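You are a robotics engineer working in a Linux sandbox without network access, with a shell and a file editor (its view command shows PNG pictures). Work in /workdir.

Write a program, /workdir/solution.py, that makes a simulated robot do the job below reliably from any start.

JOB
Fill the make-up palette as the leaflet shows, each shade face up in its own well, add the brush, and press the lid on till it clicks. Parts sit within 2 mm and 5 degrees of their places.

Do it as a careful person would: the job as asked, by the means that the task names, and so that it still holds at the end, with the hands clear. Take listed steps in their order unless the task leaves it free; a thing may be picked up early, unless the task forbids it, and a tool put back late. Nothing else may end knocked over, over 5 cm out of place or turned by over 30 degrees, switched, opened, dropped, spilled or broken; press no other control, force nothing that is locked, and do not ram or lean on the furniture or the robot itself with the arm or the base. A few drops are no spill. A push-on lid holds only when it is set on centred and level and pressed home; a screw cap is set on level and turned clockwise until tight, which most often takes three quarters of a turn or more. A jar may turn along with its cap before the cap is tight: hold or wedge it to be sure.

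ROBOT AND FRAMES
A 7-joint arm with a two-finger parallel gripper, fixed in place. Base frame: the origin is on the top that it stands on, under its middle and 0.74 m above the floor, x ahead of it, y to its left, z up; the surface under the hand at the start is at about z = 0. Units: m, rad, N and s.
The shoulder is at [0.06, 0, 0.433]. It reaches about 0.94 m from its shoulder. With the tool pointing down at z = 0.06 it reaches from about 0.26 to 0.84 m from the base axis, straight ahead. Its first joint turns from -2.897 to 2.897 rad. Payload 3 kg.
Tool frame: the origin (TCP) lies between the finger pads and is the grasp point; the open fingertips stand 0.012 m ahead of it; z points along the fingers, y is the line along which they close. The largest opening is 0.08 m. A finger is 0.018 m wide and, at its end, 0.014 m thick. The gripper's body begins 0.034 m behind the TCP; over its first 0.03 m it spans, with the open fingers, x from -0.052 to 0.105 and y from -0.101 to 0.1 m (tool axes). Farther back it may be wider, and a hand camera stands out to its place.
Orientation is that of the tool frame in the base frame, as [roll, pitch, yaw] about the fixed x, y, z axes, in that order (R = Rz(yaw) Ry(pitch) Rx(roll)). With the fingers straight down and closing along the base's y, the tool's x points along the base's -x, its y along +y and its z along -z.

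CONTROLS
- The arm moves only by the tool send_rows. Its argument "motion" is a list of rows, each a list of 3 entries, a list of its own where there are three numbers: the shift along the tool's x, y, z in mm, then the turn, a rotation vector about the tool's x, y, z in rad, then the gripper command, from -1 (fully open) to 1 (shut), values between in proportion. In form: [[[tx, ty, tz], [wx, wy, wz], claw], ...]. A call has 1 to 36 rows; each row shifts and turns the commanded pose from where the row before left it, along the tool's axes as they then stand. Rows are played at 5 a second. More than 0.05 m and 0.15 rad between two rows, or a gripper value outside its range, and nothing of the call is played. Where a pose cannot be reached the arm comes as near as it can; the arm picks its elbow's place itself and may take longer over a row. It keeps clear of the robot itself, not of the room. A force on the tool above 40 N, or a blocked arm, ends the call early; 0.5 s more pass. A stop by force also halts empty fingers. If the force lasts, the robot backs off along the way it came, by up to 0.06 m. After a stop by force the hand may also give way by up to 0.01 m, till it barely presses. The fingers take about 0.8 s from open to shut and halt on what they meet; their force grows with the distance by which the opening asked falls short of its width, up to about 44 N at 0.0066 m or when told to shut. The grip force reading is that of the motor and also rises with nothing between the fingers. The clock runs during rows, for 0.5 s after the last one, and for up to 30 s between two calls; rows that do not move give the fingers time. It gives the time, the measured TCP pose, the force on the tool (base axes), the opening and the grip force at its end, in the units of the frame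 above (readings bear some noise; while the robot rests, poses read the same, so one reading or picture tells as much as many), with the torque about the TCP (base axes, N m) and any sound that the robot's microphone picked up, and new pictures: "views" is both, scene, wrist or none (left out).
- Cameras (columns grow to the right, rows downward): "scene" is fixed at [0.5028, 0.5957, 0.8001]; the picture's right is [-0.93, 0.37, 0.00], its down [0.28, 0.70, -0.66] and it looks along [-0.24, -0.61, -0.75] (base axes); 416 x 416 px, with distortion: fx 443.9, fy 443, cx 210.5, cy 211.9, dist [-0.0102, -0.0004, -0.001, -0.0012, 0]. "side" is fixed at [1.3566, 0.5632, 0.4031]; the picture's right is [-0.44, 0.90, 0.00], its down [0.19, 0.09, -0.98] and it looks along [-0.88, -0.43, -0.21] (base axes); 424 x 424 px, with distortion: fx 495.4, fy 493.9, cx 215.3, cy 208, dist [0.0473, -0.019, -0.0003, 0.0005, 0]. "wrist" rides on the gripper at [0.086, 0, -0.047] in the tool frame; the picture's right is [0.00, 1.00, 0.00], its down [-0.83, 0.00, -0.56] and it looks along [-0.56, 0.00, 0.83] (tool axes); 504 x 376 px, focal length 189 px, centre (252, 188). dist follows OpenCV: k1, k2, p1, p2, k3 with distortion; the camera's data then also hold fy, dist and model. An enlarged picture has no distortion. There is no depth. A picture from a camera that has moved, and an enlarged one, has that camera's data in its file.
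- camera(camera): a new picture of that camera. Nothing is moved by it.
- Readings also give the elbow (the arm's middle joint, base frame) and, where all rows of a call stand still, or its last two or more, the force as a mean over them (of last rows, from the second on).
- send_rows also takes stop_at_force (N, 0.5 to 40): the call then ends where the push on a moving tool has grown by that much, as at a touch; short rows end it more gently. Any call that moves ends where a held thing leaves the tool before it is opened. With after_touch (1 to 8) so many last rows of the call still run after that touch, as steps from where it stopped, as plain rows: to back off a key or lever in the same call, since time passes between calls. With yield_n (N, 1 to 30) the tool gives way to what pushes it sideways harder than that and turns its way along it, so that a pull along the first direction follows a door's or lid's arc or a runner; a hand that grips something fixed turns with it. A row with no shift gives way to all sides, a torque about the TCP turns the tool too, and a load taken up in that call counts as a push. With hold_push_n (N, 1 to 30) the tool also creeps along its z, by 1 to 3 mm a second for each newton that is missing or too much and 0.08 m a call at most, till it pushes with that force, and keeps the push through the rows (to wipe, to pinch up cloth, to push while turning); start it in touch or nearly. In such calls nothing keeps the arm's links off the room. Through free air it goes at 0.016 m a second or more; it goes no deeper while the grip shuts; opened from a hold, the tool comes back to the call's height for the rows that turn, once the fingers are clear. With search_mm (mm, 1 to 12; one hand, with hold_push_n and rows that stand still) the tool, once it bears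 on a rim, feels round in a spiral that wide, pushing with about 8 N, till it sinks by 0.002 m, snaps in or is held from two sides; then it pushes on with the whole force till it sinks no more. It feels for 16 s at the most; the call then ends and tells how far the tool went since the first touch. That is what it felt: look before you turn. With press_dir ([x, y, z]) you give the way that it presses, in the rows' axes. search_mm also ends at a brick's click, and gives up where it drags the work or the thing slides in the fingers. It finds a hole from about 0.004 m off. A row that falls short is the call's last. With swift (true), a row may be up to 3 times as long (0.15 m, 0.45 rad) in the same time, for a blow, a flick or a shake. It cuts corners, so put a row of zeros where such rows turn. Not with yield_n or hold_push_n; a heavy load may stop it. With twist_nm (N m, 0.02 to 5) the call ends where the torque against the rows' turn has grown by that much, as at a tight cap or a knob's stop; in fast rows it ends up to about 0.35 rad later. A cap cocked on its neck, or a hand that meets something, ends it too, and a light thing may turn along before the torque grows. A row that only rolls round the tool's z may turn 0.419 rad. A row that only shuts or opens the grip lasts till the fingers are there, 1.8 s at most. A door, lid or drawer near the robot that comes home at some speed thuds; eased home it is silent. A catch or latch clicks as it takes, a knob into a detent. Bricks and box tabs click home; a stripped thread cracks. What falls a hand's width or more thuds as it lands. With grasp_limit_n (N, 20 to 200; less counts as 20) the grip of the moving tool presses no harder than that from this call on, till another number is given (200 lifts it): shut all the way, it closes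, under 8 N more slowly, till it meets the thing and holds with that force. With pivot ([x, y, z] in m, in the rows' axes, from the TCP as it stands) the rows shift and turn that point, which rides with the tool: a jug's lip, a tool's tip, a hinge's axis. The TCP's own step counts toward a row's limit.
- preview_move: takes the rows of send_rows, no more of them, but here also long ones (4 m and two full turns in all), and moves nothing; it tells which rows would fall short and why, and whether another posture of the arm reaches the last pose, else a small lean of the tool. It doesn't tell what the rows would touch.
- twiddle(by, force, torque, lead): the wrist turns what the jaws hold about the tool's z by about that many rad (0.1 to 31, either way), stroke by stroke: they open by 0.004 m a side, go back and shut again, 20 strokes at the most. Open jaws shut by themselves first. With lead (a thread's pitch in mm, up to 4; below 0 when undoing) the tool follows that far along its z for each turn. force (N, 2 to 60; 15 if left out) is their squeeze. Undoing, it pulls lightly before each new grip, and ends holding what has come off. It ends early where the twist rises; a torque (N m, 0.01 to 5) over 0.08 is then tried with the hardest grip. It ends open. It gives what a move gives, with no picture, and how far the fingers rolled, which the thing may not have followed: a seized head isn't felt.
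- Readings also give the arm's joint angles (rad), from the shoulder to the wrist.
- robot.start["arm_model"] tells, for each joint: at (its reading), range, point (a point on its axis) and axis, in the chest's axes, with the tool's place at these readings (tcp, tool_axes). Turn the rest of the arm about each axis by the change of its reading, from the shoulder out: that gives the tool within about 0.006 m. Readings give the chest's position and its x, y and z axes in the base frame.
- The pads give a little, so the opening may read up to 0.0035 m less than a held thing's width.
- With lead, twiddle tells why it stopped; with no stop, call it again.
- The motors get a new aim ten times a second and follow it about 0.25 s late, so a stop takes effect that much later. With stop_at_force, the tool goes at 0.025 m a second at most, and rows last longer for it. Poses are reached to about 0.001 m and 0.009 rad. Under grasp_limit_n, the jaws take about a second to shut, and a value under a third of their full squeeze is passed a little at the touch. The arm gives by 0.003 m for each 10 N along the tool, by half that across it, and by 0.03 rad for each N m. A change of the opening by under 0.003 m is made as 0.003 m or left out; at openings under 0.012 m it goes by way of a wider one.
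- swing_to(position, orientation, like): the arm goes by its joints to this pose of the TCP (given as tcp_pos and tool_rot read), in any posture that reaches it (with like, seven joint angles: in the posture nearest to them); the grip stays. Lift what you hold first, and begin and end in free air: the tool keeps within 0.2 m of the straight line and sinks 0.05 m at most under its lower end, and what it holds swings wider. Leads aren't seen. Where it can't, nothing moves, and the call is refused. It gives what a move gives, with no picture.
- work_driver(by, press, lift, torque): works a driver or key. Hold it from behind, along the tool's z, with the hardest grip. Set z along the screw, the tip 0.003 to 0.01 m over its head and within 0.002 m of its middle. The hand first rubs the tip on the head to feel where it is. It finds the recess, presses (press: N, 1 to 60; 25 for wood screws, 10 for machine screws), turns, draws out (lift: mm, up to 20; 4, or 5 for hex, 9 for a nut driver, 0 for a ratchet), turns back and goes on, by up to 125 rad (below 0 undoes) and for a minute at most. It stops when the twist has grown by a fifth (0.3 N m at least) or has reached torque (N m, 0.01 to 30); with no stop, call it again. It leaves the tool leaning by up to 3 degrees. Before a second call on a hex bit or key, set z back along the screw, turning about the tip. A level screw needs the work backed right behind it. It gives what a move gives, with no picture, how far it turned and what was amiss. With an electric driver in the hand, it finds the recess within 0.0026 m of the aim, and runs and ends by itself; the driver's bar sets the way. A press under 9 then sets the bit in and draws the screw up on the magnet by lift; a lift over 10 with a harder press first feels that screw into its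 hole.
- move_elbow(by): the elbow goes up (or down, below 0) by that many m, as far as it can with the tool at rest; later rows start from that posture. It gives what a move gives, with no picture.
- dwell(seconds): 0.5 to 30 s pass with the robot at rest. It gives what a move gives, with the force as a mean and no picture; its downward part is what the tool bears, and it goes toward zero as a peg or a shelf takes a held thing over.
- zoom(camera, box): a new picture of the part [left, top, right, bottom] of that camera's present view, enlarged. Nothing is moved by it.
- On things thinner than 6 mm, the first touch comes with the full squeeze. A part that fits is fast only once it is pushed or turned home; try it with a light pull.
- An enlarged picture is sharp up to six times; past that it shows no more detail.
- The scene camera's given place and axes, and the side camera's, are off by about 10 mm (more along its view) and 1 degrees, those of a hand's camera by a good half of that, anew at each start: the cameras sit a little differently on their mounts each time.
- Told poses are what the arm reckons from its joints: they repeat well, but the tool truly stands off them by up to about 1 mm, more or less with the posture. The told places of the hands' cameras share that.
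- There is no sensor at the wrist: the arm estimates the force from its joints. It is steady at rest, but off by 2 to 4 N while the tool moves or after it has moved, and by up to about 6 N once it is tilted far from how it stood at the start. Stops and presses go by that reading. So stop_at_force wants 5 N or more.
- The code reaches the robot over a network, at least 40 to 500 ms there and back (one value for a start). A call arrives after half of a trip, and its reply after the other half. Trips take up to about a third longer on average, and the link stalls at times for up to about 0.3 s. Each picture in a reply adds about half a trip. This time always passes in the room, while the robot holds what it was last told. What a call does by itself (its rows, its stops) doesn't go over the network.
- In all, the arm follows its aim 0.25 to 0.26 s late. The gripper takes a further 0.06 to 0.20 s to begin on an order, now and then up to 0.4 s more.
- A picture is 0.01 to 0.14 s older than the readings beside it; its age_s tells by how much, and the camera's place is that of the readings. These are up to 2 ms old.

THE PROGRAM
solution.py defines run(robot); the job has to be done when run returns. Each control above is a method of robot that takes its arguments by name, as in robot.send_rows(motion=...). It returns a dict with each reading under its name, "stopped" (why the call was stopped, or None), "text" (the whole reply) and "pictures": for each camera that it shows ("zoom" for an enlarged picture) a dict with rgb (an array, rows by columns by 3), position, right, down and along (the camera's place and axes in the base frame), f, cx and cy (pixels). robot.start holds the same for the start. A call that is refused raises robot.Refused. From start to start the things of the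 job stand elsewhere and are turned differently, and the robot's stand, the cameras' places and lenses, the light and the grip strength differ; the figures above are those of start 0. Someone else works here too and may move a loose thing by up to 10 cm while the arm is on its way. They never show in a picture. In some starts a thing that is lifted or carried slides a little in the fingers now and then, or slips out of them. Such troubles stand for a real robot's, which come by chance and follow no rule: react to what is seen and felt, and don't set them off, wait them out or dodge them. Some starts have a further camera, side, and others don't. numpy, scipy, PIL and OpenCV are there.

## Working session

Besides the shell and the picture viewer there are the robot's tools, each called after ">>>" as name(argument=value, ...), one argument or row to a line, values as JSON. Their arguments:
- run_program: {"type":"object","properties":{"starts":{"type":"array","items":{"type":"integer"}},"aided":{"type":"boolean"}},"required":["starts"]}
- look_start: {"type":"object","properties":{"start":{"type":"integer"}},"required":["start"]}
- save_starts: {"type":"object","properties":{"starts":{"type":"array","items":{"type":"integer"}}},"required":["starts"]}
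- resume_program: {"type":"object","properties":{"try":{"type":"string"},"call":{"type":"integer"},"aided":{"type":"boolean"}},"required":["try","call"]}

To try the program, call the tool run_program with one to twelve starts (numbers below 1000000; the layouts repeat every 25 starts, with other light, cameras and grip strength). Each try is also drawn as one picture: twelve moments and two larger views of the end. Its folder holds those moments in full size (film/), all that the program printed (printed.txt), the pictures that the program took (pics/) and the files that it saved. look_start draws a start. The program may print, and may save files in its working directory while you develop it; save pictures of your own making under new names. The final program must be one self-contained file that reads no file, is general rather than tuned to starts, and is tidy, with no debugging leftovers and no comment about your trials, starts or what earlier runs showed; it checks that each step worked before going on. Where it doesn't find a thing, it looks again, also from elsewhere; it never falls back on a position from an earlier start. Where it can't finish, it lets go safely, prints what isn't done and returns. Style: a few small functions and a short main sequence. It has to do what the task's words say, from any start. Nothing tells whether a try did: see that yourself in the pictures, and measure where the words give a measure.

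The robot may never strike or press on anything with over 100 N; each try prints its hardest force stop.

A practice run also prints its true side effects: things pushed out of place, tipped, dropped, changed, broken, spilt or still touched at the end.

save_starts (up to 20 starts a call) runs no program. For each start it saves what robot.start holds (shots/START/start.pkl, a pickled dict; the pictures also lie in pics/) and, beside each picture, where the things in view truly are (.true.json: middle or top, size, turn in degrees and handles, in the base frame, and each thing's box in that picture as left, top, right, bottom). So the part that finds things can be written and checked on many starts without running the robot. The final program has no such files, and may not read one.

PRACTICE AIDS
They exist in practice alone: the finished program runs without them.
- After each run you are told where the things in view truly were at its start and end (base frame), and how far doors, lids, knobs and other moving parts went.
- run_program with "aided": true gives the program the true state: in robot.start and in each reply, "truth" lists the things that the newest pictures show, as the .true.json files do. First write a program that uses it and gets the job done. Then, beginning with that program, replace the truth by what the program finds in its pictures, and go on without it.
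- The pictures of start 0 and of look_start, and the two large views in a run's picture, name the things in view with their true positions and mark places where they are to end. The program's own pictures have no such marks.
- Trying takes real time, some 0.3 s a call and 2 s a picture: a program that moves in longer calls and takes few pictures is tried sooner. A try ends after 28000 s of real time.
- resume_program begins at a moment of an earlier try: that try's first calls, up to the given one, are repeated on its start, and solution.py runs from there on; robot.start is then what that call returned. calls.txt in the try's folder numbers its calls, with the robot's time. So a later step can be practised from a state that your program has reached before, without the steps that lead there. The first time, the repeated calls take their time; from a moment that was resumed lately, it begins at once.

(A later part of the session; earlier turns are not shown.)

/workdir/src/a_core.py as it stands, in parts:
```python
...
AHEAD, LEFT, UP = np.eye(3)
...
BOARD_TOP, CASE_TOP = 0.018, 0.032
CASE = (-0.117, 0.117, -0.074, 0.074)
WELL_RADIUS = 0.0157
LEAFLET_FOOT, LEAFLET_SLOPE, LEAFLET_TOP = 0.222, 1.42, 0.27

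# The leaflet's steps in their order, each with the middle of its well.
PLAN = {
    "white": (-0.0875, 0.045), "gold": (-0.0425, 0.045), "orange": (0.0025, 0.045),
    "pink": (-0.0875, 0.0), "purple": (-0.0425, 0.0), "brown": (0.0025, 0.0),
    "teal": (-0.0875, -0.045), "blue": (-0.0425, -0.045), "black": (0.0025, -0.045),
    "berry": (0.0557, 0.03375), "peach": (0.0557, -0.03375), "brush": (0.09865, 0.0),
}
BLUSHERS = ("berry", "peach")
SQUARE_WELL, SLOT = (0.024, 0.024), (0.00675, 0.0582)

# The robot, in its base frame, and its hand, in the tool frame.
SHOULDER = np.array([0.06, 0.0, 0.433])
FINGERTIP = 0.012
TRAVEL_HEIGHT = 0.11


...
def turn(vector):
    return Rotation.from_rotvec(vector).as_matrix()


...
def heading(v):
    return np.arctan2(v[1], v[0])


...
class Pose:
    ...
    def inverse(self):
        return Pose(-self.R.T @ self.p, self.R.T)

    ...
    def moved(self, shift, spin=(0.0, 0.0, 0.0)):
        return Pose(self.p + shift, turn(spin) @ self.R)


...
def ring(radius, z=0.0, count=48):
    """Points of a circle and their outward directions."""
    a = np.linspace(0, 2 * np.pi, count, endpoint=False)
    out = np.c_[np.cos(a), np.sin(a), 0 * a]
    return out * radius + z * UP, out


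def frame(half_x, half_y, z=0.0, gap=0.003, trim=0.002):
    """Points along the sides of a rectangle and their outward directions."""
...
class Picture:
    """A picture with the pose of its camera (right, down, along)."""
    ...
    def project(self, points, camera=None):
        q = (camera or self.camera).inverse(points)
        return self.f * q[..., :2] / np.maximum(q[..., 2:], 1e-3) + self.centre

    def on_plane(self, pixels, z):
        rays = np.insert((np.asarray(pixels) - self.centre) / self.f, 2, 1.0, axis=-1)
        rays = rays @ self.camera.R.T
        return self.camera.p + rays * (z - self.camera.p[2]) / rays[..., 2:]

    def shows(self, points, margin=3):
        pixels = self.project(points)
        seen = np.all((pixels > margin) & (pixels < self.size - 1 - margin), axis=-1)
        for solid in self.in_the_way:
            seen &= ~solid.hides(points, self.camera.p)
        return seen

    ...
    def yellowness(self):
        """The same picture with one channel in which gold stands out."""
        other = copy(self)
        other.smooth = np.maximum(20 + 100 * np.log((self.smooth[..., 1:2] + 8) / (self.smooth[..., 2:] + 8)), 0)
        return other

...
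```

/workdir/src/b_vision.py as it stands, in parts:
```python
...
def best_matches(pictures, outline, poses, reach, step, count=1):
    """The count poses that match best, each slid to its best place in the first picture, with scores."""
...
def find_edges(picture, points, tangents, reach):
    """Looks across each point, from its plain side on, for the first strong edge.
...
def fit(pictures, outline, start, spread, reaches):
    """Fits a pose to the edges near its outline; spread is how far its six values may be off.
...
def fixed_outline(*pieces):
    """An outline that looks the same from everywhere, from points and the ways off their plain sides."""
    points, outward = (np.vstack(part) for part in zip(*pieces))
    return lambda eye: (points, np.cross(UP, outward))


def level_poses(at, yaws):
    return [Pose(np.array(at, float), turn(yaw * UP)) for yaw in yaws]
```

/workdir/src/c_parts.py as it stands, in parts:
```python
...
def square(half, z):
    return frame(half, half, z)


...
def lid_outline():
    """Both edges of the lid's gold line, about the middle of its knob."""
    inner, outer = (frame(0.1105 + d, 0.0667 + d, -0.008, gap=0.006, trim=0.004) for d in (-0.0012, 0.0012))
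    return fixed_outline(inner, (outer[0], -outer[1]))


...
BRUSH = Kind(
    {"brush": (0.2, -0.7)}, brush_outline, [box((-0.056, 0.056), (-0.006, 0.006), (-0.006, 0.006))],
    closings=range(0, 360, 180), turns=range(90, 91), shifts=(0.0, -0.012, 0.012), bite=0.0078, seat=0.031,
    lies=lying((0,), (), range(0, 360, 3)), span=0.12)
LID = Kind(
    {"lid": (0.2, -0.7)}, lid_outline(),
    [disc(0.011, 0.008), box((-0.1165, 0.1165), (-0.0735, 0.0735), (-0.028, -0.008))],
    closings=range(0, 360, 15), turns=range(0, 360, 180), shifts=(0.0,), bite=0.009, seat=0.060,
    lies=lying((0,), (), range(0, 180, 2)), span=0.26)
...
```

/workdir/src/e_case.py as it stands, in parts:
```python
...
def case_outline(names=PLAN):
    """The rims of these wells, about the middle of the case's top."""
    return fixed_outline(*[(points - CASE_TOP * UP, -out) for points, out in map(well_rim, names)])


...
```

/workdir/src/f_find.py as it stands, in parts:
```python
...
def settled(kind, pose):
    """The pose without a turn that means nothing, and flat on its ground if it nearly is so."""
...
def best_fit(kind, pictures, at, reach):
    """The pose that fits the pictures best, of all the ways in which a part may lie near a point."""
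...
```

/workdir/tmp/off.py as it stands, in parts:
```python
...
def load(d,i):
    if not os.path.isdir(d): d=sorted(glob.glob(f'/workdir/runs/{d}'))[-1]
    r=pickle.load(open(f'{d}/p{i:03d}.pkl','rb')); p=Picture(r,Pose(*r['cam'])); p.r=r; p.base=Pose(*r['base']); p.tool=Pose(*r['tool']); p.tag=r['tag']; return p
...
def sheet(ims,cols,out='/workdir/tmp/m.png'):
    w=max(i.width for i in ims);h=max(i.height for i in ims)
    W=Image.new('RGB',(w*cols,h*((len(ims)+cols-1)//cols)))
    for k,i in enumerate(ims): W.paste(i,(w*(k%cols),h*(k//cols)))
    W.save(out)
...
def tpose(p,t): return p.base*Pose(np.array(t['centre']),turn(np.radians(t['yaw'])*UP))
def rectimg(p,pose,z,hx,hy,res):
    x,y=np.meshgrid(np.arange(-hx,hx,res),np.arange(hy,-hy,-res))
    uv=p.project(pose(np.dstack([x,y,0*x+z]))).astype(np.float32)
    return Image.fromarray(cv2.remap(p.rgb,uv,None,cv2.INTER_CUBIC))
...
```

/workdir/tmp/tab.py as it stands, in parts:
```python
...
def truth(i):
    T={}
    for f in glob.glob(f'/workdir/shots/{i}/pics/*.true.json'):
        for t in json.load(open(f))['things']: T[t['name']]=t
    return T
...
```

```bash
cd /workdir; cat src/e_case.py src/f_find.py; cat tmp/off.py; ls tmp runs
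```

```text
# ---------------------------------------------------------------- finding the case

def case_outline(names=PLAN):
    """The rims of these wells, about the middle of the case's top."""
    return fixed_outline(*[(points - CASE_TOP * UP, -out) for points, out in map(well_rim, names)])


def log_colour(picture, points):
    """The logarithms of red / green, blue / green and green at these points."""
    red, green, blue = np.log(np.median(picture.colours(picture.project(points)), axis=0) + 8)
    return np.array([red - green, blue - green, green])


def calibrate(arm, pictures):
    """Fits the case's pose and the camera's mount to pictures of the wells from several sides.

    Gives the colour of the case, or None if too few of the pictures show it."""
    outline, top = case_outline(), Pose(CASE_TOP * UP)
    points, views, colours = outline(None)[0][::5], [], []
    guesses = [Pose(top(lift * UP), axes) for lift in np.arange(-0.024, 0.025, 0.004)
               for axes in lying((0,), (), range(-5, 6))]
    for picture in pictures:
        _, rough = best_matches([picture], outline, guesses, 0.04, 0.0015)[0]
        case, support = fit([picture], outline, rough, [0.01] * 3 + [0.03] * 3, (0.003, 0.003, 0.002, 0.001, 0.001))
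        log('view', _, support, case.p)
        if support > 0.6:
            told = arm.base.inverse * picture.camera * arm.mount_error.inverse
            views.append((picture, told, picture.project(case(points))))
            colours.append(log_colour(picture, case(frame(0.11, 0.066)[0])))
    if len(views) < 3:
        return None

    def corrected(x):
        return Pose(np.array([x[0], x[1], 0]), turn(x[2] * UP)) * arm.base, Pose(x[3:6], turn(x[6:9]))

    def misses(x):
        base, error = corrected(x)
        out = [picture.project(top(points), (base * told * error).moved(own[:3], own[3:])) - pixels
               for (picture, told, pixels), own in zip(views, x[9:].reshape(-1, 6))]
        return np.r_[np.ravel(out) / 0.3, x / spread]

    spread = np.r_[[0.1] * 3, [0.01] * 3, [0.015] * 3, ([0.0004] * 3 + [0.001] * 3) * len(views)]
    arm.base, arm.mount_error = corrected(least_squares(misses, 0 * spread, x_scale=1e-3).x)
    log('calib', arm.mount_error.p * 1e3)
    return np.mean(colours, axis=0)


def find_case(room):
    """Finds the case, makes its frame the arm's frame and calibrates the hand's camera on it."""
    arm, middle = room.arm, CASE_TOP * UP
    arm.go(arm.pose.moved(0.04 * UP))
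    for bearing in (0.0, 0.8, -0.8, 1.5, -1.5):
        arm.base = Pose(np.zeros(3))
        arm.follow(arm.route(from_polar([bearing, 0.36, 0.36, 0, 0, 0.4]), 0.34))
        guesses = [Pose(turn(bearing * UP) @ [0.35, 0, CASE_TOP], axes) for axes in lying((0,), (), range(0, 360, 3))]
        score, case = best_matches([arm.picture()], case_outline(), guesses, 0.45, 0.003)[0]
        log('spot', score, case.p, heading(case.R[:, 0]))
        if score < 0.3:
            continue
        arm.base = case.moved(-middle).inverse
        outward = heading(-arm.base(SHOULDER))
        sides = [turn((outward + yaw) * UP) @ unit(np.array([-0.3, 0, 1])) for yaw in (-1.2, 0.0, 1.2, 2.6)]
        pictures = [room.look(middle, 0.26, 0.3, lambda direction: 3 * angle(direction, side)) for side in sides]
        room.case_colour = calibrate(arm, pictures)
        if room.case_colour is not None:
            return
    raise Trouble("the case was not found")


# ---------------------------------------------------------------- finding the parts

WORK_AREA = box((-0.43, 0.43), (-0.21, 0.215), (-1, 1))
SURVEY = [np.array([x, y, BOARD_TOP]) for k, x in enumerate(np.linspace(0.34, -0.34, 5))
          for y in (0.115, -0.095)[::(-1) ** k]]


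def ground(at):
    """The height of what lies under a point."""
    return max(solid.corners[:, 2].max() for solid in FIXTURES[:3] if solid.distance(at * [1, 1, 0]) <= 0)


def visible_end(picture, pose):
    """1 if the camera looks straight at a part's face, -1 if at its bottom."""
    return unit(pose.inverse(picture.camera.p))[2]


def chamfer_score(picture, pose):
    """How clearly the end of a pan that is in view has the chamfer of a bottom: over 1.5 if it has."""
    eye = pose.inverse(picture.camera.p)
    end, around = np.sign(eye[2]) * UP, heading(eye) + np.linspace(-0.8, 0.8, 40)
    out, depths = np.c_[np.cos(around), np.sin(around), 0 * around], np.arange(-0.002, 0.005, 0.0001)

    def edge(radius, height):
        points = radius * out + (height - depths)[:, None, None] * end
        above, below = (picture.colours(picture.project(pose(points + d * end))) for d in (0.0003, -0.0003))
        return np.linalg.norm(above - below, axis=2).mean(1)

    both, wall = np.array([edge(0.0144, 0.006), edge(0.015, 0.004)]), depths > 0.002
    return both[:, ~wall].min(0).max() ** 2 / both[:, ~wall].max() / np.median(both[1, wall])


def shade(room, kind, picture, pose):
    """The name that fits the colour of a part's end that is in view, "grey" or None."""
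    end = np.sign(visible_end(picture, pose)) * kind.half[2]
    if kind is BRUSH:
        patch = block((0.022, 0.034), (0, 0), (0.004, 0.004), 0.002)
    else:
        patch = np.vstack([ring(kind.half[1] * share, end, 12)[0] for share in (0.25, 0.5, 0.7)])
    patch = pose(patch)[picture.shows(pose(patch))]
    if not len(patch):
        return None
    colour = log_colour(picture, patch) - room.case_colour
    shades = {**kind.shades, "white": PAN.shades["white"]}
    name = min(shades, key=lambda name: np.linalg.norm(colour[:2] - shades[name]))
    log('   shade', name, colour)
    if np.linalg.norm(colour[:2] - shades[name]) > 0.3:
        return None
    if name in ("white", "black"):
        around = log_colour(picture, pose(ring(0.02, end)[0])) - room.case_colour
        log('   dark', colour[2] - around[2])
        return "black" if colour[2] - around[2] < -0.4 else "grey"
    return name


def turned_over(pose):
    return Pose(pose.p, pose.R @ turn(np.pi * AHEAD))


def settled(kind, pose):
    """The pose without a turn that means nothing, and flat on its ground if it nearly is so."""
    axes = pose.R
    if kind is PAN:
        axes = turn(heading(axes[:, 2]) * UP) @ turn(pose.tilt * LEFT)
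    if kind is BRUSH:
        side = unit(np.cross(UP, axes[:, 0]))
        axes = np.c_[axes[:, 0], side, np.cross(axes[:, 0], side)]
    normal = np.sign(axes[2, 2]) * UP
    flat = turn(tipping(axes[:, 2], normal)) @ axes
    height = ground(pose.p) + kind.rise(flat)
    if angle(axes[:, 2], normal) * kind.span < 0.005 and abs(pose.p[2] - height) < 0.003:
        return Pose(np.array([*pose.p[:2], height]), flat)
    return Pose(pose.p, axes)


def best_fit(kind, pictures, at, reach):
    """The pose that fits the pictures best, of all the ways in which a part may lie near a point."""
    pictures = [kind.shown_in(picture) for picture in pictures]
    pixel, step = pictures[0].project(at), max(kind.span / 130, 0.001)
    grounds = {ground(at + offset) for offset in ring(0.03, count=8)[0]}
    guesses = [Pose(pictures[0].on_plane(pixel, z + kind.rise(axes)), axes) for axes in kind.lies for z in grounds]
    spread = [0.004] * 3 + [0.15] * 3
    fits = [fit(pictures, kind.outline, pose, spread, np.array([3, 3, 2, 1, 0.7]) * step)
            for _, pose in best_matches(pictures, kind.outline, guesses, reach, step, count=6)]
    return max(fits, key=lambda found: found[1])


def inspect(room, kind, at, reach=0.025):
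    """Looks closely at a point, from two sides where one is not enough. Gives the part there, or None."""
    distance, span = 0.14 + 0.5 * kind.span, kind.span + 2 * reach
    first = room.look(at, distance, span, lambda direction: abs(from_overhead(direction) - 0.45))
    pose, support = best_fit(kind, [first], at, reach)
    log('  inspect', list(kind.shades)[0], at, '->', pose.p, np.degrees(pose.tilt), support)
    if support < 0.25:
        return None
    name = shade(room, kind, first, pose)
    if kind is PAN and support > 0.65 and name not in (None, "grey") and settled(kind, pose).tilt == 0:
        return Part(kind, settled(kind, pose), name)

    def sideways(direction):
        slant = np.arccos(abs(direction @ pose.R[:, 2]))
        return abs(slant - (0.87 if kind is PAN else 0.5)) + max(0.9 - angle(direction, unit(first.camera.p - pose.p)), 0)

    second = room.look(pose.p, distance, kind.span + 0.025, sideways)
    pose, support = best_fit(kind, [first, second], pose.p, 0.008)
    log('     2nd', pose.p, np.degrees(pose.tilt), support)
    if support < 0.3:
        return None
    squarest = max(first, second, key=lambda picture: abs(visible_end(picture, pose)))
    name, showing = shade(room, kind, squarest, pose), squarest
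    if name == "grey" and kind is PAN:
        showing = second if abs(visible_end(second, pose)) > 0.3 else first
        log('     chamfer', chamfer_score(first, pose), chamfer_score(second, pose), visible_end(first, pose), visible_end(second, pose))
        name = "white" if chamfer_score(showing, pose) < 1.5 else "grey"
    if name is None or (name not in kind.shades and kind is not PAN):
        return None
    if kind in (PAN, BLUSHER) and (visible_end(showing, pose) > 0) != (name in kind.shades):
        pose = turned_over(pose)
    return Part(kind, settled(kind, pose), name if name in kind.shades else None)


def likely_spots(room, kind, picture, at):
    """The points near at where a picture may show a part of that kind, each with its score."""
    picture = copy(kind.shown_in(picture))
    picture.in_the_way = [*picture.in_the_way, LEAFLET, FIXTURES[3],
                          *[solid for part in room.parts for solid in part.solids]]
    lies = lying((0, 50, 90), range(0, 360, 30)) if kind is PAN else kind.lies
    height = BOARD_TOP + kind.rise(np.eye(3)) - (0.006 if kind is PAN else 0)
    step = max(kind.span / 130, 0.0012)
    scores, pose_at = match(picture, kind.outline, [Pose(np.array([*at[:2], height]), axes) for axes in lies], 0.15, step)
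    best = scores.max(0)
    peaks = np.argwhere((best == maximum_filter(best, int(0.7 * kind.span / step))) & (best > 0.25))
    spots = [(best[row, column], pose_at(0, row, column).p) for row, column in peaks]
    return [(score, spot) for score, spot in spots if WORK_AREA.distance(spot) < 0]


def missing(room, kind):
    return len(kind.shades) - sum(part.kind is kind for part in room.parts)


def add(room, part):
    """Notes a part in place of what was known under its name or at its place."""
    room.parts = [other for other in room.parts if not (other.kind is part.kind and (
        part.name and other.name == part.name or np.linalg.norm(other.pose.p - part.pose.p) < 0.01))] + [part]
    log('FOUND', part.name, part.pose.p, np.degrees(part.pose.tilt), np.degrees(heading(part.pose.R[:, 0])))


def search(room, centres, side=UP):
    """Takes wide pictures of these points from that side and inspects what may be a missing part."""
    pictures = [room.look(at, 0.33, 0.31, lambda direction: angle(direction, side)) for at in centres]
    for kind in (kind for kind in KINDS if missing(room, kind) > 0):
        spots = [spot for picture, at in zip(pictures, centres) for spot in likely_spots(room, kind, picture, at)]
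        tried, misses = [], 0
        for score, spot in sorted(spots, key=lambda spot: -spot[0]):
            if missing(room, kind) <= 0 or misses > 3:
                break
            known = [solid.distance(spot) - 0.012 for part in room.parts for solid in part.solids]
            if min(known + [np.linalg.norm(spot - other) - 0.02 for other in tried], default=1) > 0:
                log(' spot', score, spot)
                part = inspect(room, kind, spot)
                tried.append(spot)
                if part:
                    add(room, part)
                else:
                    misses += 1


def search_everywhere(room):
    """Surveys the work place, from one side after another while a part is missing."""
    for side in (UP, unit(UP - 0.7 * AHEAD), unit(UP + 0.7 * AHEAD), unit(UP + 0.7 * LEFT)):
        if any(missing(room, kind) > 0 for kind in KINDS):
            search(room, SURVEY, side)


import sys,glob,pickle,time,importlib.util,os
import numpy as np
from PIL import Image, ImageDraw
src=''.join(open(f).read() for f in sorted(glob.glob('/workdir/src/[a-z]_*.py')))
exec(compile(src,'sol','exec'),globals())
def log(*a): print(*[np.round(v, 4).tolist() if isinstance(v, (np.ndarray, float,np.floating)) else v for v in a])
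def load(d,i):
    if not os.path.isdir(d): d=sorted(glob.glob(f'/workdir/runs/{d}'))[-1]
    r=pickle.load(open(f'{d}/p{i:03d}.pkl','rb')); p=Picture(r,Pose(*r['cam'])); p.r=r; p.base=Pose(*r['base']); p.tool=Pose(*r['tool']); p.tag=r['tag']; return p
def draw(p,items,scale=1,crop=None):
    im=Image.fromarray(p.rgb).resize((int(504*scale),int(376*scale)),Image.BICUBIC); D=ImageDraw.Draw(im)
    for it in items:
        outline,pose,col=it[:3]
        pts=outline(pose.inverse(p.camera.p))[0]
        for u,v in (p.project(pose(pts))+.5)*scale: D.ellipse([u-.7,v-.7,u+.7,v+.7],fill=col)
        if len(it)>3: D.text(tuple((p.project(pose.p)+.5)*scale+[8,8]),it[3],fill=col)
    return im if crop is None else im.crop([int(c*scale) for c in crop])
def sheet(ims,cols,out='/workdir/tmp/m.png'):
    w=max(i.width for i in ims);h=max(i.height for i in ims)
    W=Image.new('RGB',(w*cols,h*((len(ims)+cols-1)//cols)))
    for k,i in enumerate(ims): W.paste(i,(w*(k%cols),h*(k//cols)))
    W.save(out)
def dataset(pat='009*'):
    for d in sorted(glob.glob(f'/workdir/runs/{pat}')):
        T=pickle.load(open(d+'/truth.pkl','rb')); n=len(glob.glob(d+'/p[0-9]*.pkl'))
        yield d.split('/')[-1],T,[load(d,i) for i in range(1,n+1)]
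def tpose(p,t): return p.base*Pose(np.array(t['centre']),turn(np.radians(t['yaw'])*UP))
def rectimg(p,pose,z,hx,hy,res):
    x,y=np.meshgrid(np.arange(-hx,hx,res),np.arange(hy,-hy,-res))
    uv=p.project(pose(np.dstack([x,y,0*x+z]))).astype(np.float32)
    return Image.fromarray(cv2.remap(p.rgb,uv,None,cv2.INTER_CUBIC))
import json
def truth0(start):
    T={}
    for f in glob.glob(f'/workdir/shots/{start%25}/pics/*.true.json'):
        for t in json.load(open(f))['things']: T[t['name']]=t
    return T
runs:
003_start9
004_start0
005_start0
006_start0
007_start0
008_start17
008_start5
009_start12
009_start16
009_start24
009_start30
009_start32
009_start34
009_start36
009_start42
009_start44
009_start46
010_start16
010_start5
010_start9

tmp:
ba.py
ba2.py
col1.py
ex1.py
ex2.py
ex3.py
exlib.py
g1.py
g2.py
jl.py
keep.pkl
m.png
m2.png
main1.py
mont.py
odd.py
off.py
old_case.py
pm.py
scenes0.png
scenes1.png
scenes2.png
t1.py
t2.py
t3.py
t4.py
t5.py
t6.py
t7.py
t8.py
t9.py
tab.py
tab2.py
vis.py
```

```bash
cd /workdir; cat tmp/ba2.py tmp/pm.py tmp/tab.py; ls start0/pics; cat start0/pics/000_scene.json | head -50; ls runs/009_start12 | head -80
```

```text
exec(open('/workdir/tmp/off.py').read())
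outline=case_outline(); pts=outline(None)[0][::4]
runs=[(r,(2,3,4,5,9,10,11,12,13)) for r in ('010_start9','010_start5','010_start16')]+[(os.path.basename(d),(2,3,4,5,6,7,8)) for d in sorted(glob.glob('/workdir/runs/009*'))]
for run,ids in runs:
  last=load(run,6); M=Pose(*last.r['mount']); V=[]
  for i in ids:
    p=load(run,i)
    p.camera=last.base*p.base.inverse*p.camera*Pose(*p.r['mount']).inverse*M
    t=Pose(CASE_TOP*UP)
    if p.shows(t(pts)).mean()<0.45: continue
    s,q=best_matches([p],outline,[t],0.012,0.0015)[0]
    pose,sup=fit([p],outline,q,[0.01]*3+[0.1]*3,(0.003,0.003,0.002,0.001,0.001))
    if sup>0.8:
        ok=p.shows(pose(pts)); V.append((p,ok,p.project(pose(pts[ok]))))
  def res(x):
    case=Pose(np.array([x[0],x[1],CASE_TOP]),turn(x[2]*UP)); e=Pose(x[3:6],turn(x[6:9]))
    o=[(p.project(case(pts[ok]*(1+x[9])),(p.camera*e).moved(w[:3],w[3:]))-px).ravel()/.3 for (p,ok,px),w in zip(V,x[10:].reshape(-1,6))]
    return np.r_[np.concatenate(o),x[10:]/np.tile([.0004]*3+[.001]*3,len(V))]
  x=least_squares(res,np.zeros(10+6*len(V)),x_scale=1e-3).x
  print(run,len(V),'pitch %.2f'%(45*(1+x[9])),(x[:9]*1e3).round(1),np.abs(x[10:]).max().round(4))
import sys,pickle,glob
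from PIL import Image, ImageDraw
# pm.py out cols scale dir:ids ...
out,cols,scale=sys.argv[1],int(sys.argv[2]),float(sys.argv[3])
ims=[]
for a in sys.argv[4:]:
    d,ids=a.split(':'); d=sorted(glob.glob(f'/workdir/runs/{d}'))[-1]
    for r in ids.split(','):
        r=[int(v) for v in r.split('-')]
        for i in range(r[0],r[-1]+1):
            try: p=pickle.load(open(f'{d}/p{i:03d}.pkl','rb'))
            except FileNotFoundError: continue
            im=Image.fromarray(p['rgb']); im=im.resize((int(im.width*scale),int(im.height*scale)),Image.LANCZOS)
            ImageDraw.Draw(im).text((2,2),f"{d.split('/')[-1]} {i} {p['tag']}",fill='yellow'); ims.append(im)
w,h=ims[0].size
W=Image.new('RGB',(w*cols,h*((len(ims)+cols-1)//cols)))
for k,i in enumerate(ims): W.paste(i,(w*(k%cols),h*(k//cols)))
W.save(out)
import json,glob,numpy as np
def truth(i):
    T={}
    for f in glob.glob(f'/workdir/shots/{i}/pics/*.true.json'):
        for t in json.load(open(f))['things']: T[t['name']]=t
    return T
def frame(T):
    b=T['empty palette case']; a=np.radians(b['yaw'])
    R=np.array([[np.cos(a),np.sin(a)],[-np.sin(a),np.cos(a)]])
    c=np.array(b['centre'][:2])+R.T@[0,0.04]
    return b,R,c
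if __name__=='__main__':
  for i in range(25):
    T=truth(i)
    b,R,c=frame(T)
    rb=R@-c
    print(i,'case',b['centre'],b['yaw'],'robot in board',rb.round(2),len(T))
    s=''
    for n in ['clear palette lid','palette leaflet','small eyeshadow brush','berry blusher pan','peach blusher pan']:
        if n not in T: s+=' MISSING '+n; continue
        t=T[n];p=R@(np.array(t['centre'][:2])-c)
        s+=f" {n.split()[-1][:4]}({p[0]*1e3:.0f},{p[1]*1e3:.0f},{t['centre'][2]*1e3:.0f},y{(t['yaw']-b['yaw']+180)%360-180:.0f},t{t['tilt']},r{np.hypot(*t['centre'][:2]):.2f})"
    print('   ',s)
    s=''
    for n,t in T.items():
        if 'eyeshadow pan' in n and (t['tilt']>2 or np.hypot(*t['centre'][:2])<0.27 or np.hypot(*t['centre'][:2])>.76): 
            p=R@(np.array(t['centre'][:2])-c)
            s+=f" {n.split()[0]}({p[0]*1e3:.0f},{p[1]*1e3:.0f},{t['centre'][2]*1e3:.0f}) r{np.hypot(*t['centre'][:2]):.2f} t{t['tilt']};"
    print('   ',s)
000_scene.json
000_scene.png
000_side.json
000_side.png
000_wrist.json
000_wrist.png
{"position": [0.5028, 0.5957, 0.8001], "right": [-0.9287, 0.3709, 0.0], "down": [0.2796, 0.7, -0.6572], "along": [-0.2438, -0.6103, -0.7537], "f": 443.9, "cx": 210.5, "cy": 211.9, "fy": 443.0, "dist": [-0.0102, -0.0004, -0.001, -0.0012, 0], "model": "radial", "age_s": 0.022}calls.txt
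film
film.png
log.txt
p001.pkl
p002.pkl
p003.pkl
p004.pkl
p005.pkl
p006.pkl
p007.pkl
p008.pkl
p009.pkl
p010.pkl
p011.pkl
p012.pkl
p013.pkl
p014.pkl
p015.pkl
p016.pkl
p017.pkl
p018.pkl
p019.pkl
p020.pkl
p021.pkl
p022.pkl
p023.pkl
p024.pkl
p025.pkl
p026.pkl
p027.pkl
pics
printed.txt
solution.py
truth.pkl
```

View /workdir/start0/pics/000_scene.png

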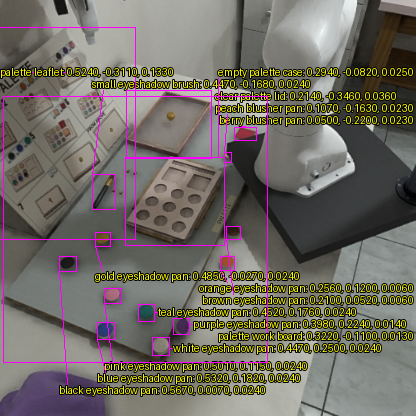

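```bash
cd /workdir; python3 - <<'E'
import re
s=open('src/a_core.py').read()
a=s.index('WELL_RADIUS = ');b=s.index('# The robot, in its base')
s=s[:a]+'''
# The leaflet's steps in their order, each with the middle of its well.
PLAN = {
    "white": (-0.0855, 0.044), "gold": (-0.0415, 0.044), "orange": (0.0025, 0.044),
    "pink": (-0.0855, 0.0), "purple": (-0.0415, 0.0), "brown": (0.0025, 0.0),
    "teal": (-0.0855, -0.044), "blue": (-0.0415, -0.044), "black": (0.0025, -0.044),
    "berry": (0.0545, 0.033), "peach": (0.0545, -0.033), "brush": (0.0965, 0.0),
}
BLUSHERS = ("berry", "peach")
WELL_RADIUS, SQUARE_WELL, SLOT = 0.01535, (0.02347, 0.02347), (0.0066, 0.0569)

'''+s[b:]
s=s.replace('TRAVEL_HEIGHT = 0.11\n','')
open('src/a_core.py','w').write(s)
s=open('src/b_vision.py').read()
s=s[:s.index('def level_poses')]
open('src/b_vision.py','w').write(s)
E
cat >> tmp/off.py <<'E'

def recal(run,ids=(2,3,4,5,6,7,8),verbose=False):
    """returns all pictures of an old run with a fresh calibration"""
    outline=case_outline(); pts=outline(None)[0][::4]
    d=sorted(glob.glob(f'/workdir/runs/{run}'))[-1]; n=len(glob.glob(d+'/p[0-9]*.pkl'))
    P=[load(d,i) for i in range(1,n+1)]
    last=P[5]; M=Pose(*last.r['mount']); V=[]; B=last.base
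    for p in P:
        p.camera=B*p.base.inverse*p.camera*Pose(*p.r['mount']).inverse*M; p.tool=B*p.base.inverse*p.tool; p.base=B
    for i in ids:
        p=P[i-1]; t=Pose(CASE_TOP*UP)
        if p.shows(t(pts)).mean()<0.45: continue
        s,q=best_matches([p],outline,[t.moved(z*UP) for z in (0,0.003,0.006)],0.012,0.0015)[0]
        pose,sup=fit([p],outline,q,[0.01]*3+[0.1]*3,(0.003,0.003,0.002,0.001,0.001))
        if sup>0.8:
            ok=p.shows(pose(pts)); V.append((p,ok,p.project(pose(pts[ok]))))
    def res(x):
        case=Pose(np.array([x[0],x[1],CASE_TOP]),turn(x[2]*UP)); e=Pose(x[3:6],turn(x[6:9]))
        o=[(p.project(case(pts[ok]),(p.camera*e).moved(w[:3],w[3:]))-px).ravel()/.3 for (p,ok,px),w in zip(V,x[9:].reshape(-1,6))]
        return np.r_[np.concatenate(o),x[9:]/np.tile([.0004]*3+[.001]*3,len(V))]
    x=least_squares(res,np.zeros(9+6*len(V)),x_scale=1e-3).x
    F=Pose(np.array([x[0],x[1],0]),turn(x[2]*UP)).inverse; e=Pose(x[3:6],turn(x[6:9]))
    if verbose: print(run,len(V),(x[:9]*1e3).round(1))
    for p in P:
        p.camera=F*p.camera*e; p.tool=F*p.tool; p.base=F*p.base; p.mount=M*e
    return P
E
cat > tmp/dims.py <<'E'
exec(open('/workdir/tmp/off.py').read())
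D={}
for d in sorted(glob.glob('/workdir/runs/009*')):
    run=d.split('/')[-1]; P=recal(run,verbose=True); T=pickle.load(open(d+'/truth.pkl','rb'))
    D[run]=(T,[(p.rgb,p.f,p.centre,(p.camera.p,p.camera.R),(p.base.p,p.base.R),p.tag,(p.tool.p,p.tool.R)) for p in P])
    c=tpose(P[0],T['empty palette case']); print('   case truth',(c.p*1e3).round(1),np.degrees(heading(c.R[:,0])).round(2))
pickle.dump(D,open('/workdir/tmp/recal.pkl','wb'))
print([p.tag for p in P])
E
python3 tmp/dims.py
```

```text
009_start12 5 [ -0.2  -0.2  95.   -0.9   0.3   6.    0.5   4.2 -95.1]
   case truth [ 0.1  0.9 25. ] -5.72
009_start16 7 [ 0.   0.1  3.5 -0.1 -0.2  5.9 -0.7  0.5 -3.4]
   case truth [-1.2  0.3 25. ] -0.03
009_start24 5 [-0.2 -0.1 -4.5  0.2 -0.1  5.9 -0.5 -0.3  4.4]
   case truth [-0.7 -0.3 25. ] 0.2
009_start30 6 [-0.1 -0.   2.5  0.   0.3  5.9  0.2  0.5 -2.5]
   case truth [ 0.   0.3 25. ] 0.01
009_start32 7 [-0.3 -0.2  2.3  0.1 -0.2  6.2 -0.6  0.3 -2.2]
   case truth [-0.7 -0.3 25. ] -0.05
009_start34 7 [ 0.3 -0.1  3.8 -0.4 -0.2  5.7  0.   0.7 -3.8]
   case truth [ 0.2 -0.5 25. ] 0.08
009_start36 5 [-0.4 -0.1 -4.9  0.3  0.   6.   0.1 -0.3  4.9]
   case truth [-0.4 -1.4 25. ] 0.35
009_start42 7 [ 0.1 -0.1 -1.7  0.1  0.1  5.8  0.5 -0.2  1.8]
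   case truth [-0.5 -0.5 25. ] -0.12
009_start44 7 [-0.2 -0.4 -0.5  0.3 -0.1  5.6  0.4  0.1  0.6]
   case truth [-0.7  0.3 25. ] 0.07
009_start46 6 [-0.1  0.2 -0.9 -0.1  0.1  5.8  0.2  0.6  0.7]
   case truth [ 0.  -0.2 25. ] 0.06
['', '', '', '', '', 'survey', 'survey', 'survey', 'white eyeshadow pan', 'white eyeshadow pan', 'gold eyeshadow pan', 'orange eyeshadow pan', 'orange eyeshadow pan', 'pink eyeshadow pan', 'purple eyeshadow pan', 'brown eyeshadow pan', 'teal eyeshadow pan', 'teal eyeshadow pan', 'blue eyeshadow pan', 'black eyeshadow pan', 'berry blusher pan', 'peach blusher pan', 'peach blusher pan', 'small eyeshadow brush', 'small eyeshadow brush', 'clear palette lid', 'clear palette lid', 'leaflet']
```

```bash
cd /workdir; cat >> tmp/off.py <<'E'
def recald():
    for run,(T,L) in pickle.load(open('/workdir/tmp/recal.pkl','rb')).items():
        P=[]
        for k,(rgb,f,c,cam,base,tag,tool) in enumerate(L):
            p=Picture(dict(rgb=rgb,f=f,cx=c[0]+.5,cy=c[1]+.5),Pose(*cam)); p.base=Pose(*base); p.tag=tag; p.tool=Pose(*tool); p.id=k+1; P.append(p)
        yield run,T,P
E
sed -i 's|return np.r_\[np.concatenate(o),x\[9:\]/np.tile(\[.0004\]\*3+\[.001\]\*3,len(V))\]|return np.r_[np.concatenate(o),x[6:9]/.004,x[9:]/np.tile([.0004]*3+[.001]*3,len(V))]|' tmp/off.py; python3 tmp/dims.py | grep -v "^\[" | head -6
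cat > tmp/dims2.py <<'E'
exec(open('/workdir/tmp/off.py').read())
R={'pan':[],'bl':[],'lid':[]}
for run,T,P in recald():
  for p in P:
    if p.tag not in T: continue
    t=T[p.tag]; tp=tpose(p,t)
    if t['tilt']>1: continue
    if 'eyeshadow pan' in p.tag and 'white' not in p.tag:
        # fit face ring only, free xy, fixed z; then mean radial offset
        o=fixed_outline(ring(0.0143,0.006))
        pose,s=fit([p],o,tp,[.004,.004,1e-6,1e-6,1e-6,1e-6],(.003,.002,.001,.0007))
        pts,out=ring(0.0143,0.006); f,n,st=find_edges(p,pose(pts),np.cross(UP,out),0.001)
        r=np.linalg.norm((p.on_plane(f,pose.p[2]+.006)-pose.p)[:,:2],axis=1)
        R['pan'].append((np.median(r),*(pose.p-tp.p)[:2]))
    if 'blusher' in p.tag:
        o=fixed_outline(square(0.0223,0.005))
        pose,s=fit([p],o,tp,[.004,.004,1e-6,1e-6,1e-6,.05],(.003,.002,.001,.0007))
        pts,out=square(0.0223,0.005); f,n,st=find_edges(p,pose(pts),np.cross(UP,out)@pose.R.T,0.001)
        q=pose.inverse(p.on_plane(f,pose.p[2]+.005)); R['bl'].append((np.median(np.sum(q*out,1)),*(pose.p-tp.p)[:2]))
for k,v in R.items():
    if v: v=np.array(v)*1e3; print(k,len(v),np.median(v,0).round(2),v.std(0).round(2))
print({k:(v['size'],v['centre'][2]) for k,v in T.items()})
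E
python3 tmp/dims2.py
```

```text
009_start12 5 [ 0.1 -0.   0.2  0.1  0.1  6.   0.4  0.1 -0.4]
   case truth [-0.3  0.8 25. ] -0.29
009_start16 7 [ 0.   0.1  3.1 -0.1 -0.2  5.9 -0.7  0.5 -3. ]
   case truth [-1.2  0.3 25. ] -0.01
009_start24 5 [-0.3 -0.1 -0.1  0.1 -0.1  5.9 -0.5 -0.1  0. ]
   case truth [-0.6 -0.4 25. ] -0.05
pan 70 [14.24  0.16 -0.07] [0.24 0.7  0.95]
bl 25 [22.24 -0.27  0.7 ] [0.07 0.64 0.61]
{'white eyeshadow pan': ([0.03, 0.03, 0.012], 0.006), 'gold eyeshadow pan': ([0.03, 0.03, 0.012], 0.024), 'orange eyeshadow pan': ([0.03, 0.03, 0.012], 0.005), 'pink eyeshadow pan': ([0.03, 0.03, 0.012], 0.024), 'purple eyeshadow pan': ([0.03, 0.03, 0.012], 0.024), 'brown eyeshadow pan': ([0.03, 0.03, 0.012], 0.024), 'teal eyeshadow pan': ([0.03, 0.03, 0.012], 0.014), 'blue eyeshadow pan': ([0.03, 0.03, 0.012], 0.006), 'black eyeshadow pan': ([0.03, 0.03, 0.012], 0.024), 'berry blusher pan': ([0.046, 0.046, 0.01], 0.023), 'peach blusher pan': ([0.046, 0.046, 0.01], 0.023), 'small eyeshadow brush': ([0.111, 0.012, 0.012], 0.024), 'clear palette lid': ([0.233, 0.147, 0.036], 0.036), 'empty palette case': ([0.234, 0.148, 0.014], 0.025), 'palette work board': ([0.73, 0.34, 0.026], 0.013), 'palette leaflet': ([0.42, 0.193, 0.265], 0.133)}
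```

```bash
cd /workdir; cat > tmp/dims3.py <<'E'
exec(open('/workdir/tmp/off.py').read())
ims=[]
for run,T,P in recald():
  print(run,[(k.split()[0],v['tilt']) for k,v in T.items() if v['tilt']>1])
  for p in P:
    if p.tag not in T: continue
    t=T[p.tag]; tp=tpose(p,t)
    if 'lid' in p.tag and t['tilt']<1:
        py=p.yellowness()
        g=Pose(tp.p+0.010*UP,tp.R)
        pose,s=fit([py],LID.outline,g,[.004,.004,.01,.02,.02,.05],(.004,.003,.002,.001,.001))
        print('   lid',((pose.p-tp.p)*1e3).round(1),round(s,2),np.degrees(pose.tilt).round(1))
E
python3 tmp/dims3.py
```

```text
009_start12 [('white', 48), ('berry', 33), ('peach', 38), ('small', 101)]
   lid [-0.4  0.   7.8] 0.63 0.4
   lid [-1.8 -1.1  5.7] 0.68 0.3Traceback (most recent call last):
  File "/workdir/tmp/dims3.py", line 4, in <module>
    print(run,[(k.split()[0],v['tilt']) for k,v in T.items() if v['tilt']>1])
                                                                ~^^^^^^^^
KeyError: 'tilt'
```

```bash
cd /workdir; cat > tmp/dims3.py <<'E'
exec(open('/workdir/tmp/off.py').read())
ims=[]
for run,T,P in recald():
  L=[p for p in P if 'lid' in p.tag]; t=T['clear palette lid']; tp=tpose(L[0],t)
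  if t['tilt']>1: continue
  best=[]
  for dz in (0.0,):
    for hx,hy in ((0.1105,0.0667),(0.1095,0.0661),(0.109,0.066),(0.1085,0.0655),(0.108,0.065),(0.1075,0.0645)):
        inner, outer = (frame(hx + d, hy + d, -0.008, gap=0.006, trim=0.004) for d in (-0.0012, 0.0012))
        o=fixed_outline(inner, (outer[0], -outer[1]))
        pose,s=fit([p.yellowness() for p in L],o,Pose(tp.p+0.008*UP,tp.R),[.004,.004,.01,.02,.02,.05],(.004,.003,.002,.001,.001))
        best.append((round(s,2),round((pose.p[2]-0.008)*1e3,1)))
  print(run,best)
  if len(ims)<4: ims+= [Image.fromarray(p.rgb) for p in L]
  if len(ims)==4: ims+=[Image.fromarray(p.rgb) for p in P if 'brush' in p.tag]
sheet(ims,3)
E
python3 tmp/dims3.py
```

```text
009_start12 [(np.float64(0.63), np.float64(33.9)), (np.float64(0.67), np.float64(34.8)), (np.float64(0.66), np.float64(35.4)), (np.float64(0.61), np.float64(35.3)), (np.float64(0.49), np.float64(35.8)), (np.float64(0.53), np.float64(36.8))]
009_start30 [(np.float64(0.51), np.float64(35.6)), (np.float64(0.6), np.float64(36.2)), (np.float64(0.61), np.float64(36.4)), (np.float64(0.65), np.float64(37.8)), (np.float64(0.68), np.float64(38.4)), (np.float64(0.64), np.float64(39.3))]
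009_start32 [(np.float64(0.65), np.float64(35.3)), (np.float64(0.66), np.float64(36.2)), (np.float64(0.72), np.float64(36.6)), (np.float64(0.75), np.float64(37.5)), (np.float64(0.73), np.float64(38.4)), (np.float64(0.67), np.float64(39.2))]
009_start34 [(np.float64(0.68), np.float64(34.5)), (np.float64(0.71), np.float64(35.4)), (np.float64(0.72), np.float64(36.2)), (np.float64(0.74), np.float64(37.3)), (np.float64(0.73), np.float64(38.4)), (np.float64(0.7), np.float64(39.3))]
009_start36 [(np.float64(0.57), np.float64(35.1)), (np.float64(0.64), np.float64(35.9)), (np.float64(0.66), np.float64(36.2)), (np.float64(0.7), np.float64(37.5)), (np.float64(0.67), np.float64(38.3)), (np.float64(0.55), np.float64(38.8))]
009_start42 [(np.float64(0.63), np.float64(34.5)), (np.float64(0.67), np.float64(35.7)), (np.float64(0.7), np.float64(36.4)), (np.float64(0.7), np.float64(37.5)), (np.float64(0.67), np.float64(38.5)), (np.float64(0.59), np.float64(38.8))]
009_start44 [(np.float64(0.66), np.float64(34.9)), (np.float64(0.67), np.float64(36.3)), (np.float64(0.73), np.float64(36.7)), (np.float64(0.75), np.float64(37.6)), (np.float64(0.72), np.float64(38.5)), (np.float64(0.63), np.float64(39.0))]
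009_start46 [(np.float64(0.63), np.float64(34.7)), (np.float64(0.66), np.float64(35.7)), (np.float64(0.7), np.float64(36.1)), (np.float64(0.72), np.float64(37.5)), (np.float64(0.7), np.float64(38.6)), (np.float64(0.65), np.float64(39.5))]
```

View /workdir/tmp/m.png

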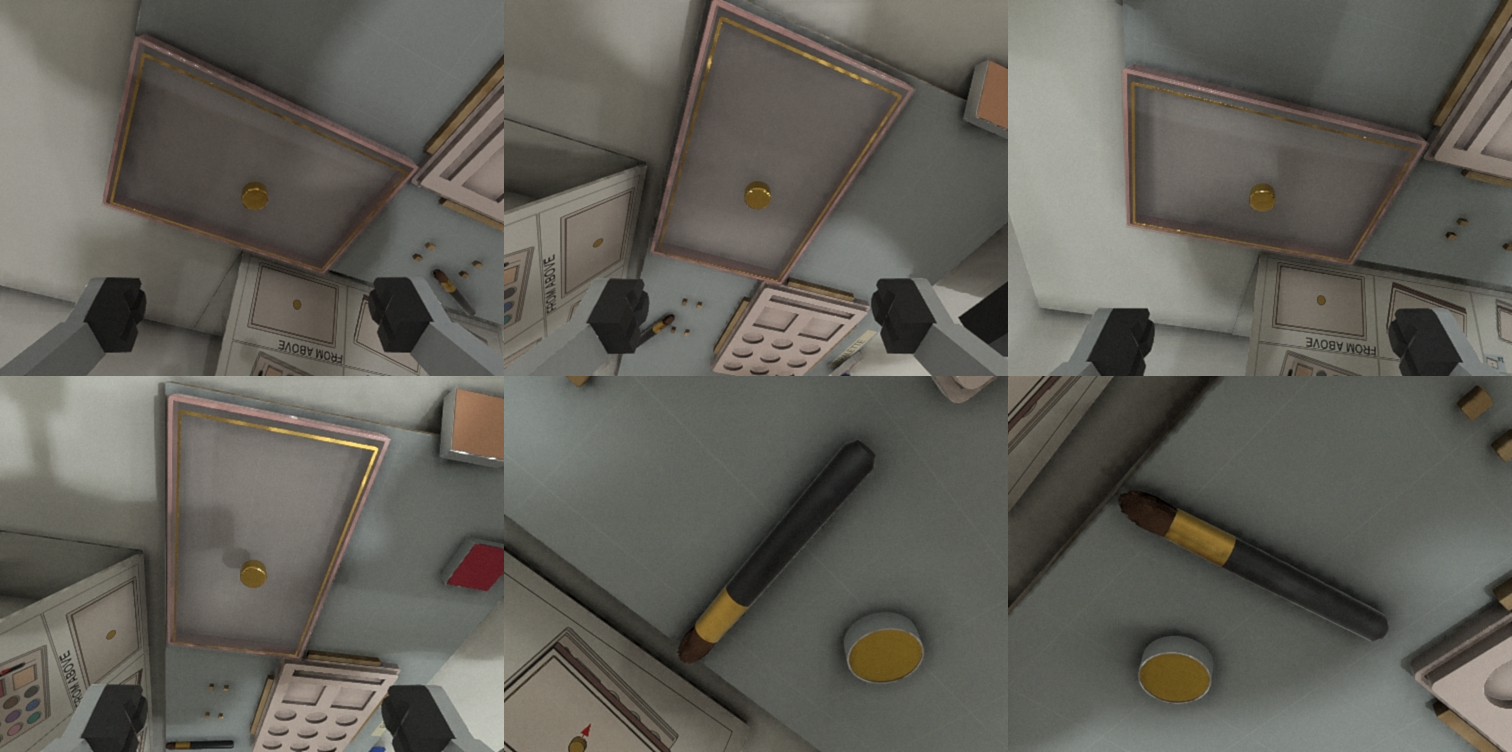

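```bash
cd /workdir; python3 - <<'E'
s=open('src/c_parts.py').read()
s=s.replace('frame(0.1105 + d, 0.0667 + d,','frame(0.1083 + d, 0.0653 + d,')
open('src/c_parts.py','w').write(s)
E
cat > tmp/dims4.py <<'E'
exec(open('/workdir/tmp/off.py').read())
ims=[]
for run,T,P in recald():
  L=[p for p in P if 'brush' in p.tag]; t=T['small eyeshadow brush']; tp=tpose(L[0],t)
  for p in L[:1]:
    pose,s=best_fit(BRUSH,L,tp.p,0.01); pose=settled(BRUSH,pose); pose.p[2]=tp.p[2]
    im=rectimg(p,pose,0.0,0.065,0.01,0.0001); D=ImageDraw.Draw(im)
    for x in (-55.5,55.5,15,39,0): D.line([(650+x*10,0),(650+x*10,40)],fill='red')
    for y in (-6,6): D.line([(0,100+y*10),(200,100+y*10)],fill='red')
    im2=rectimg(p,pose,0.006,0.065,0.002,0.0001); im.paste(im2,(0,160))
    D.text((5,5),f'{run} {s:.2f} {((pose.p-tp.p)*1e3).round(1)}',fill='yellow'); ims.append(im)
sheet(ims[:7],1)
E
python3 tmp/dims4.py
```

```text
(no output)
```

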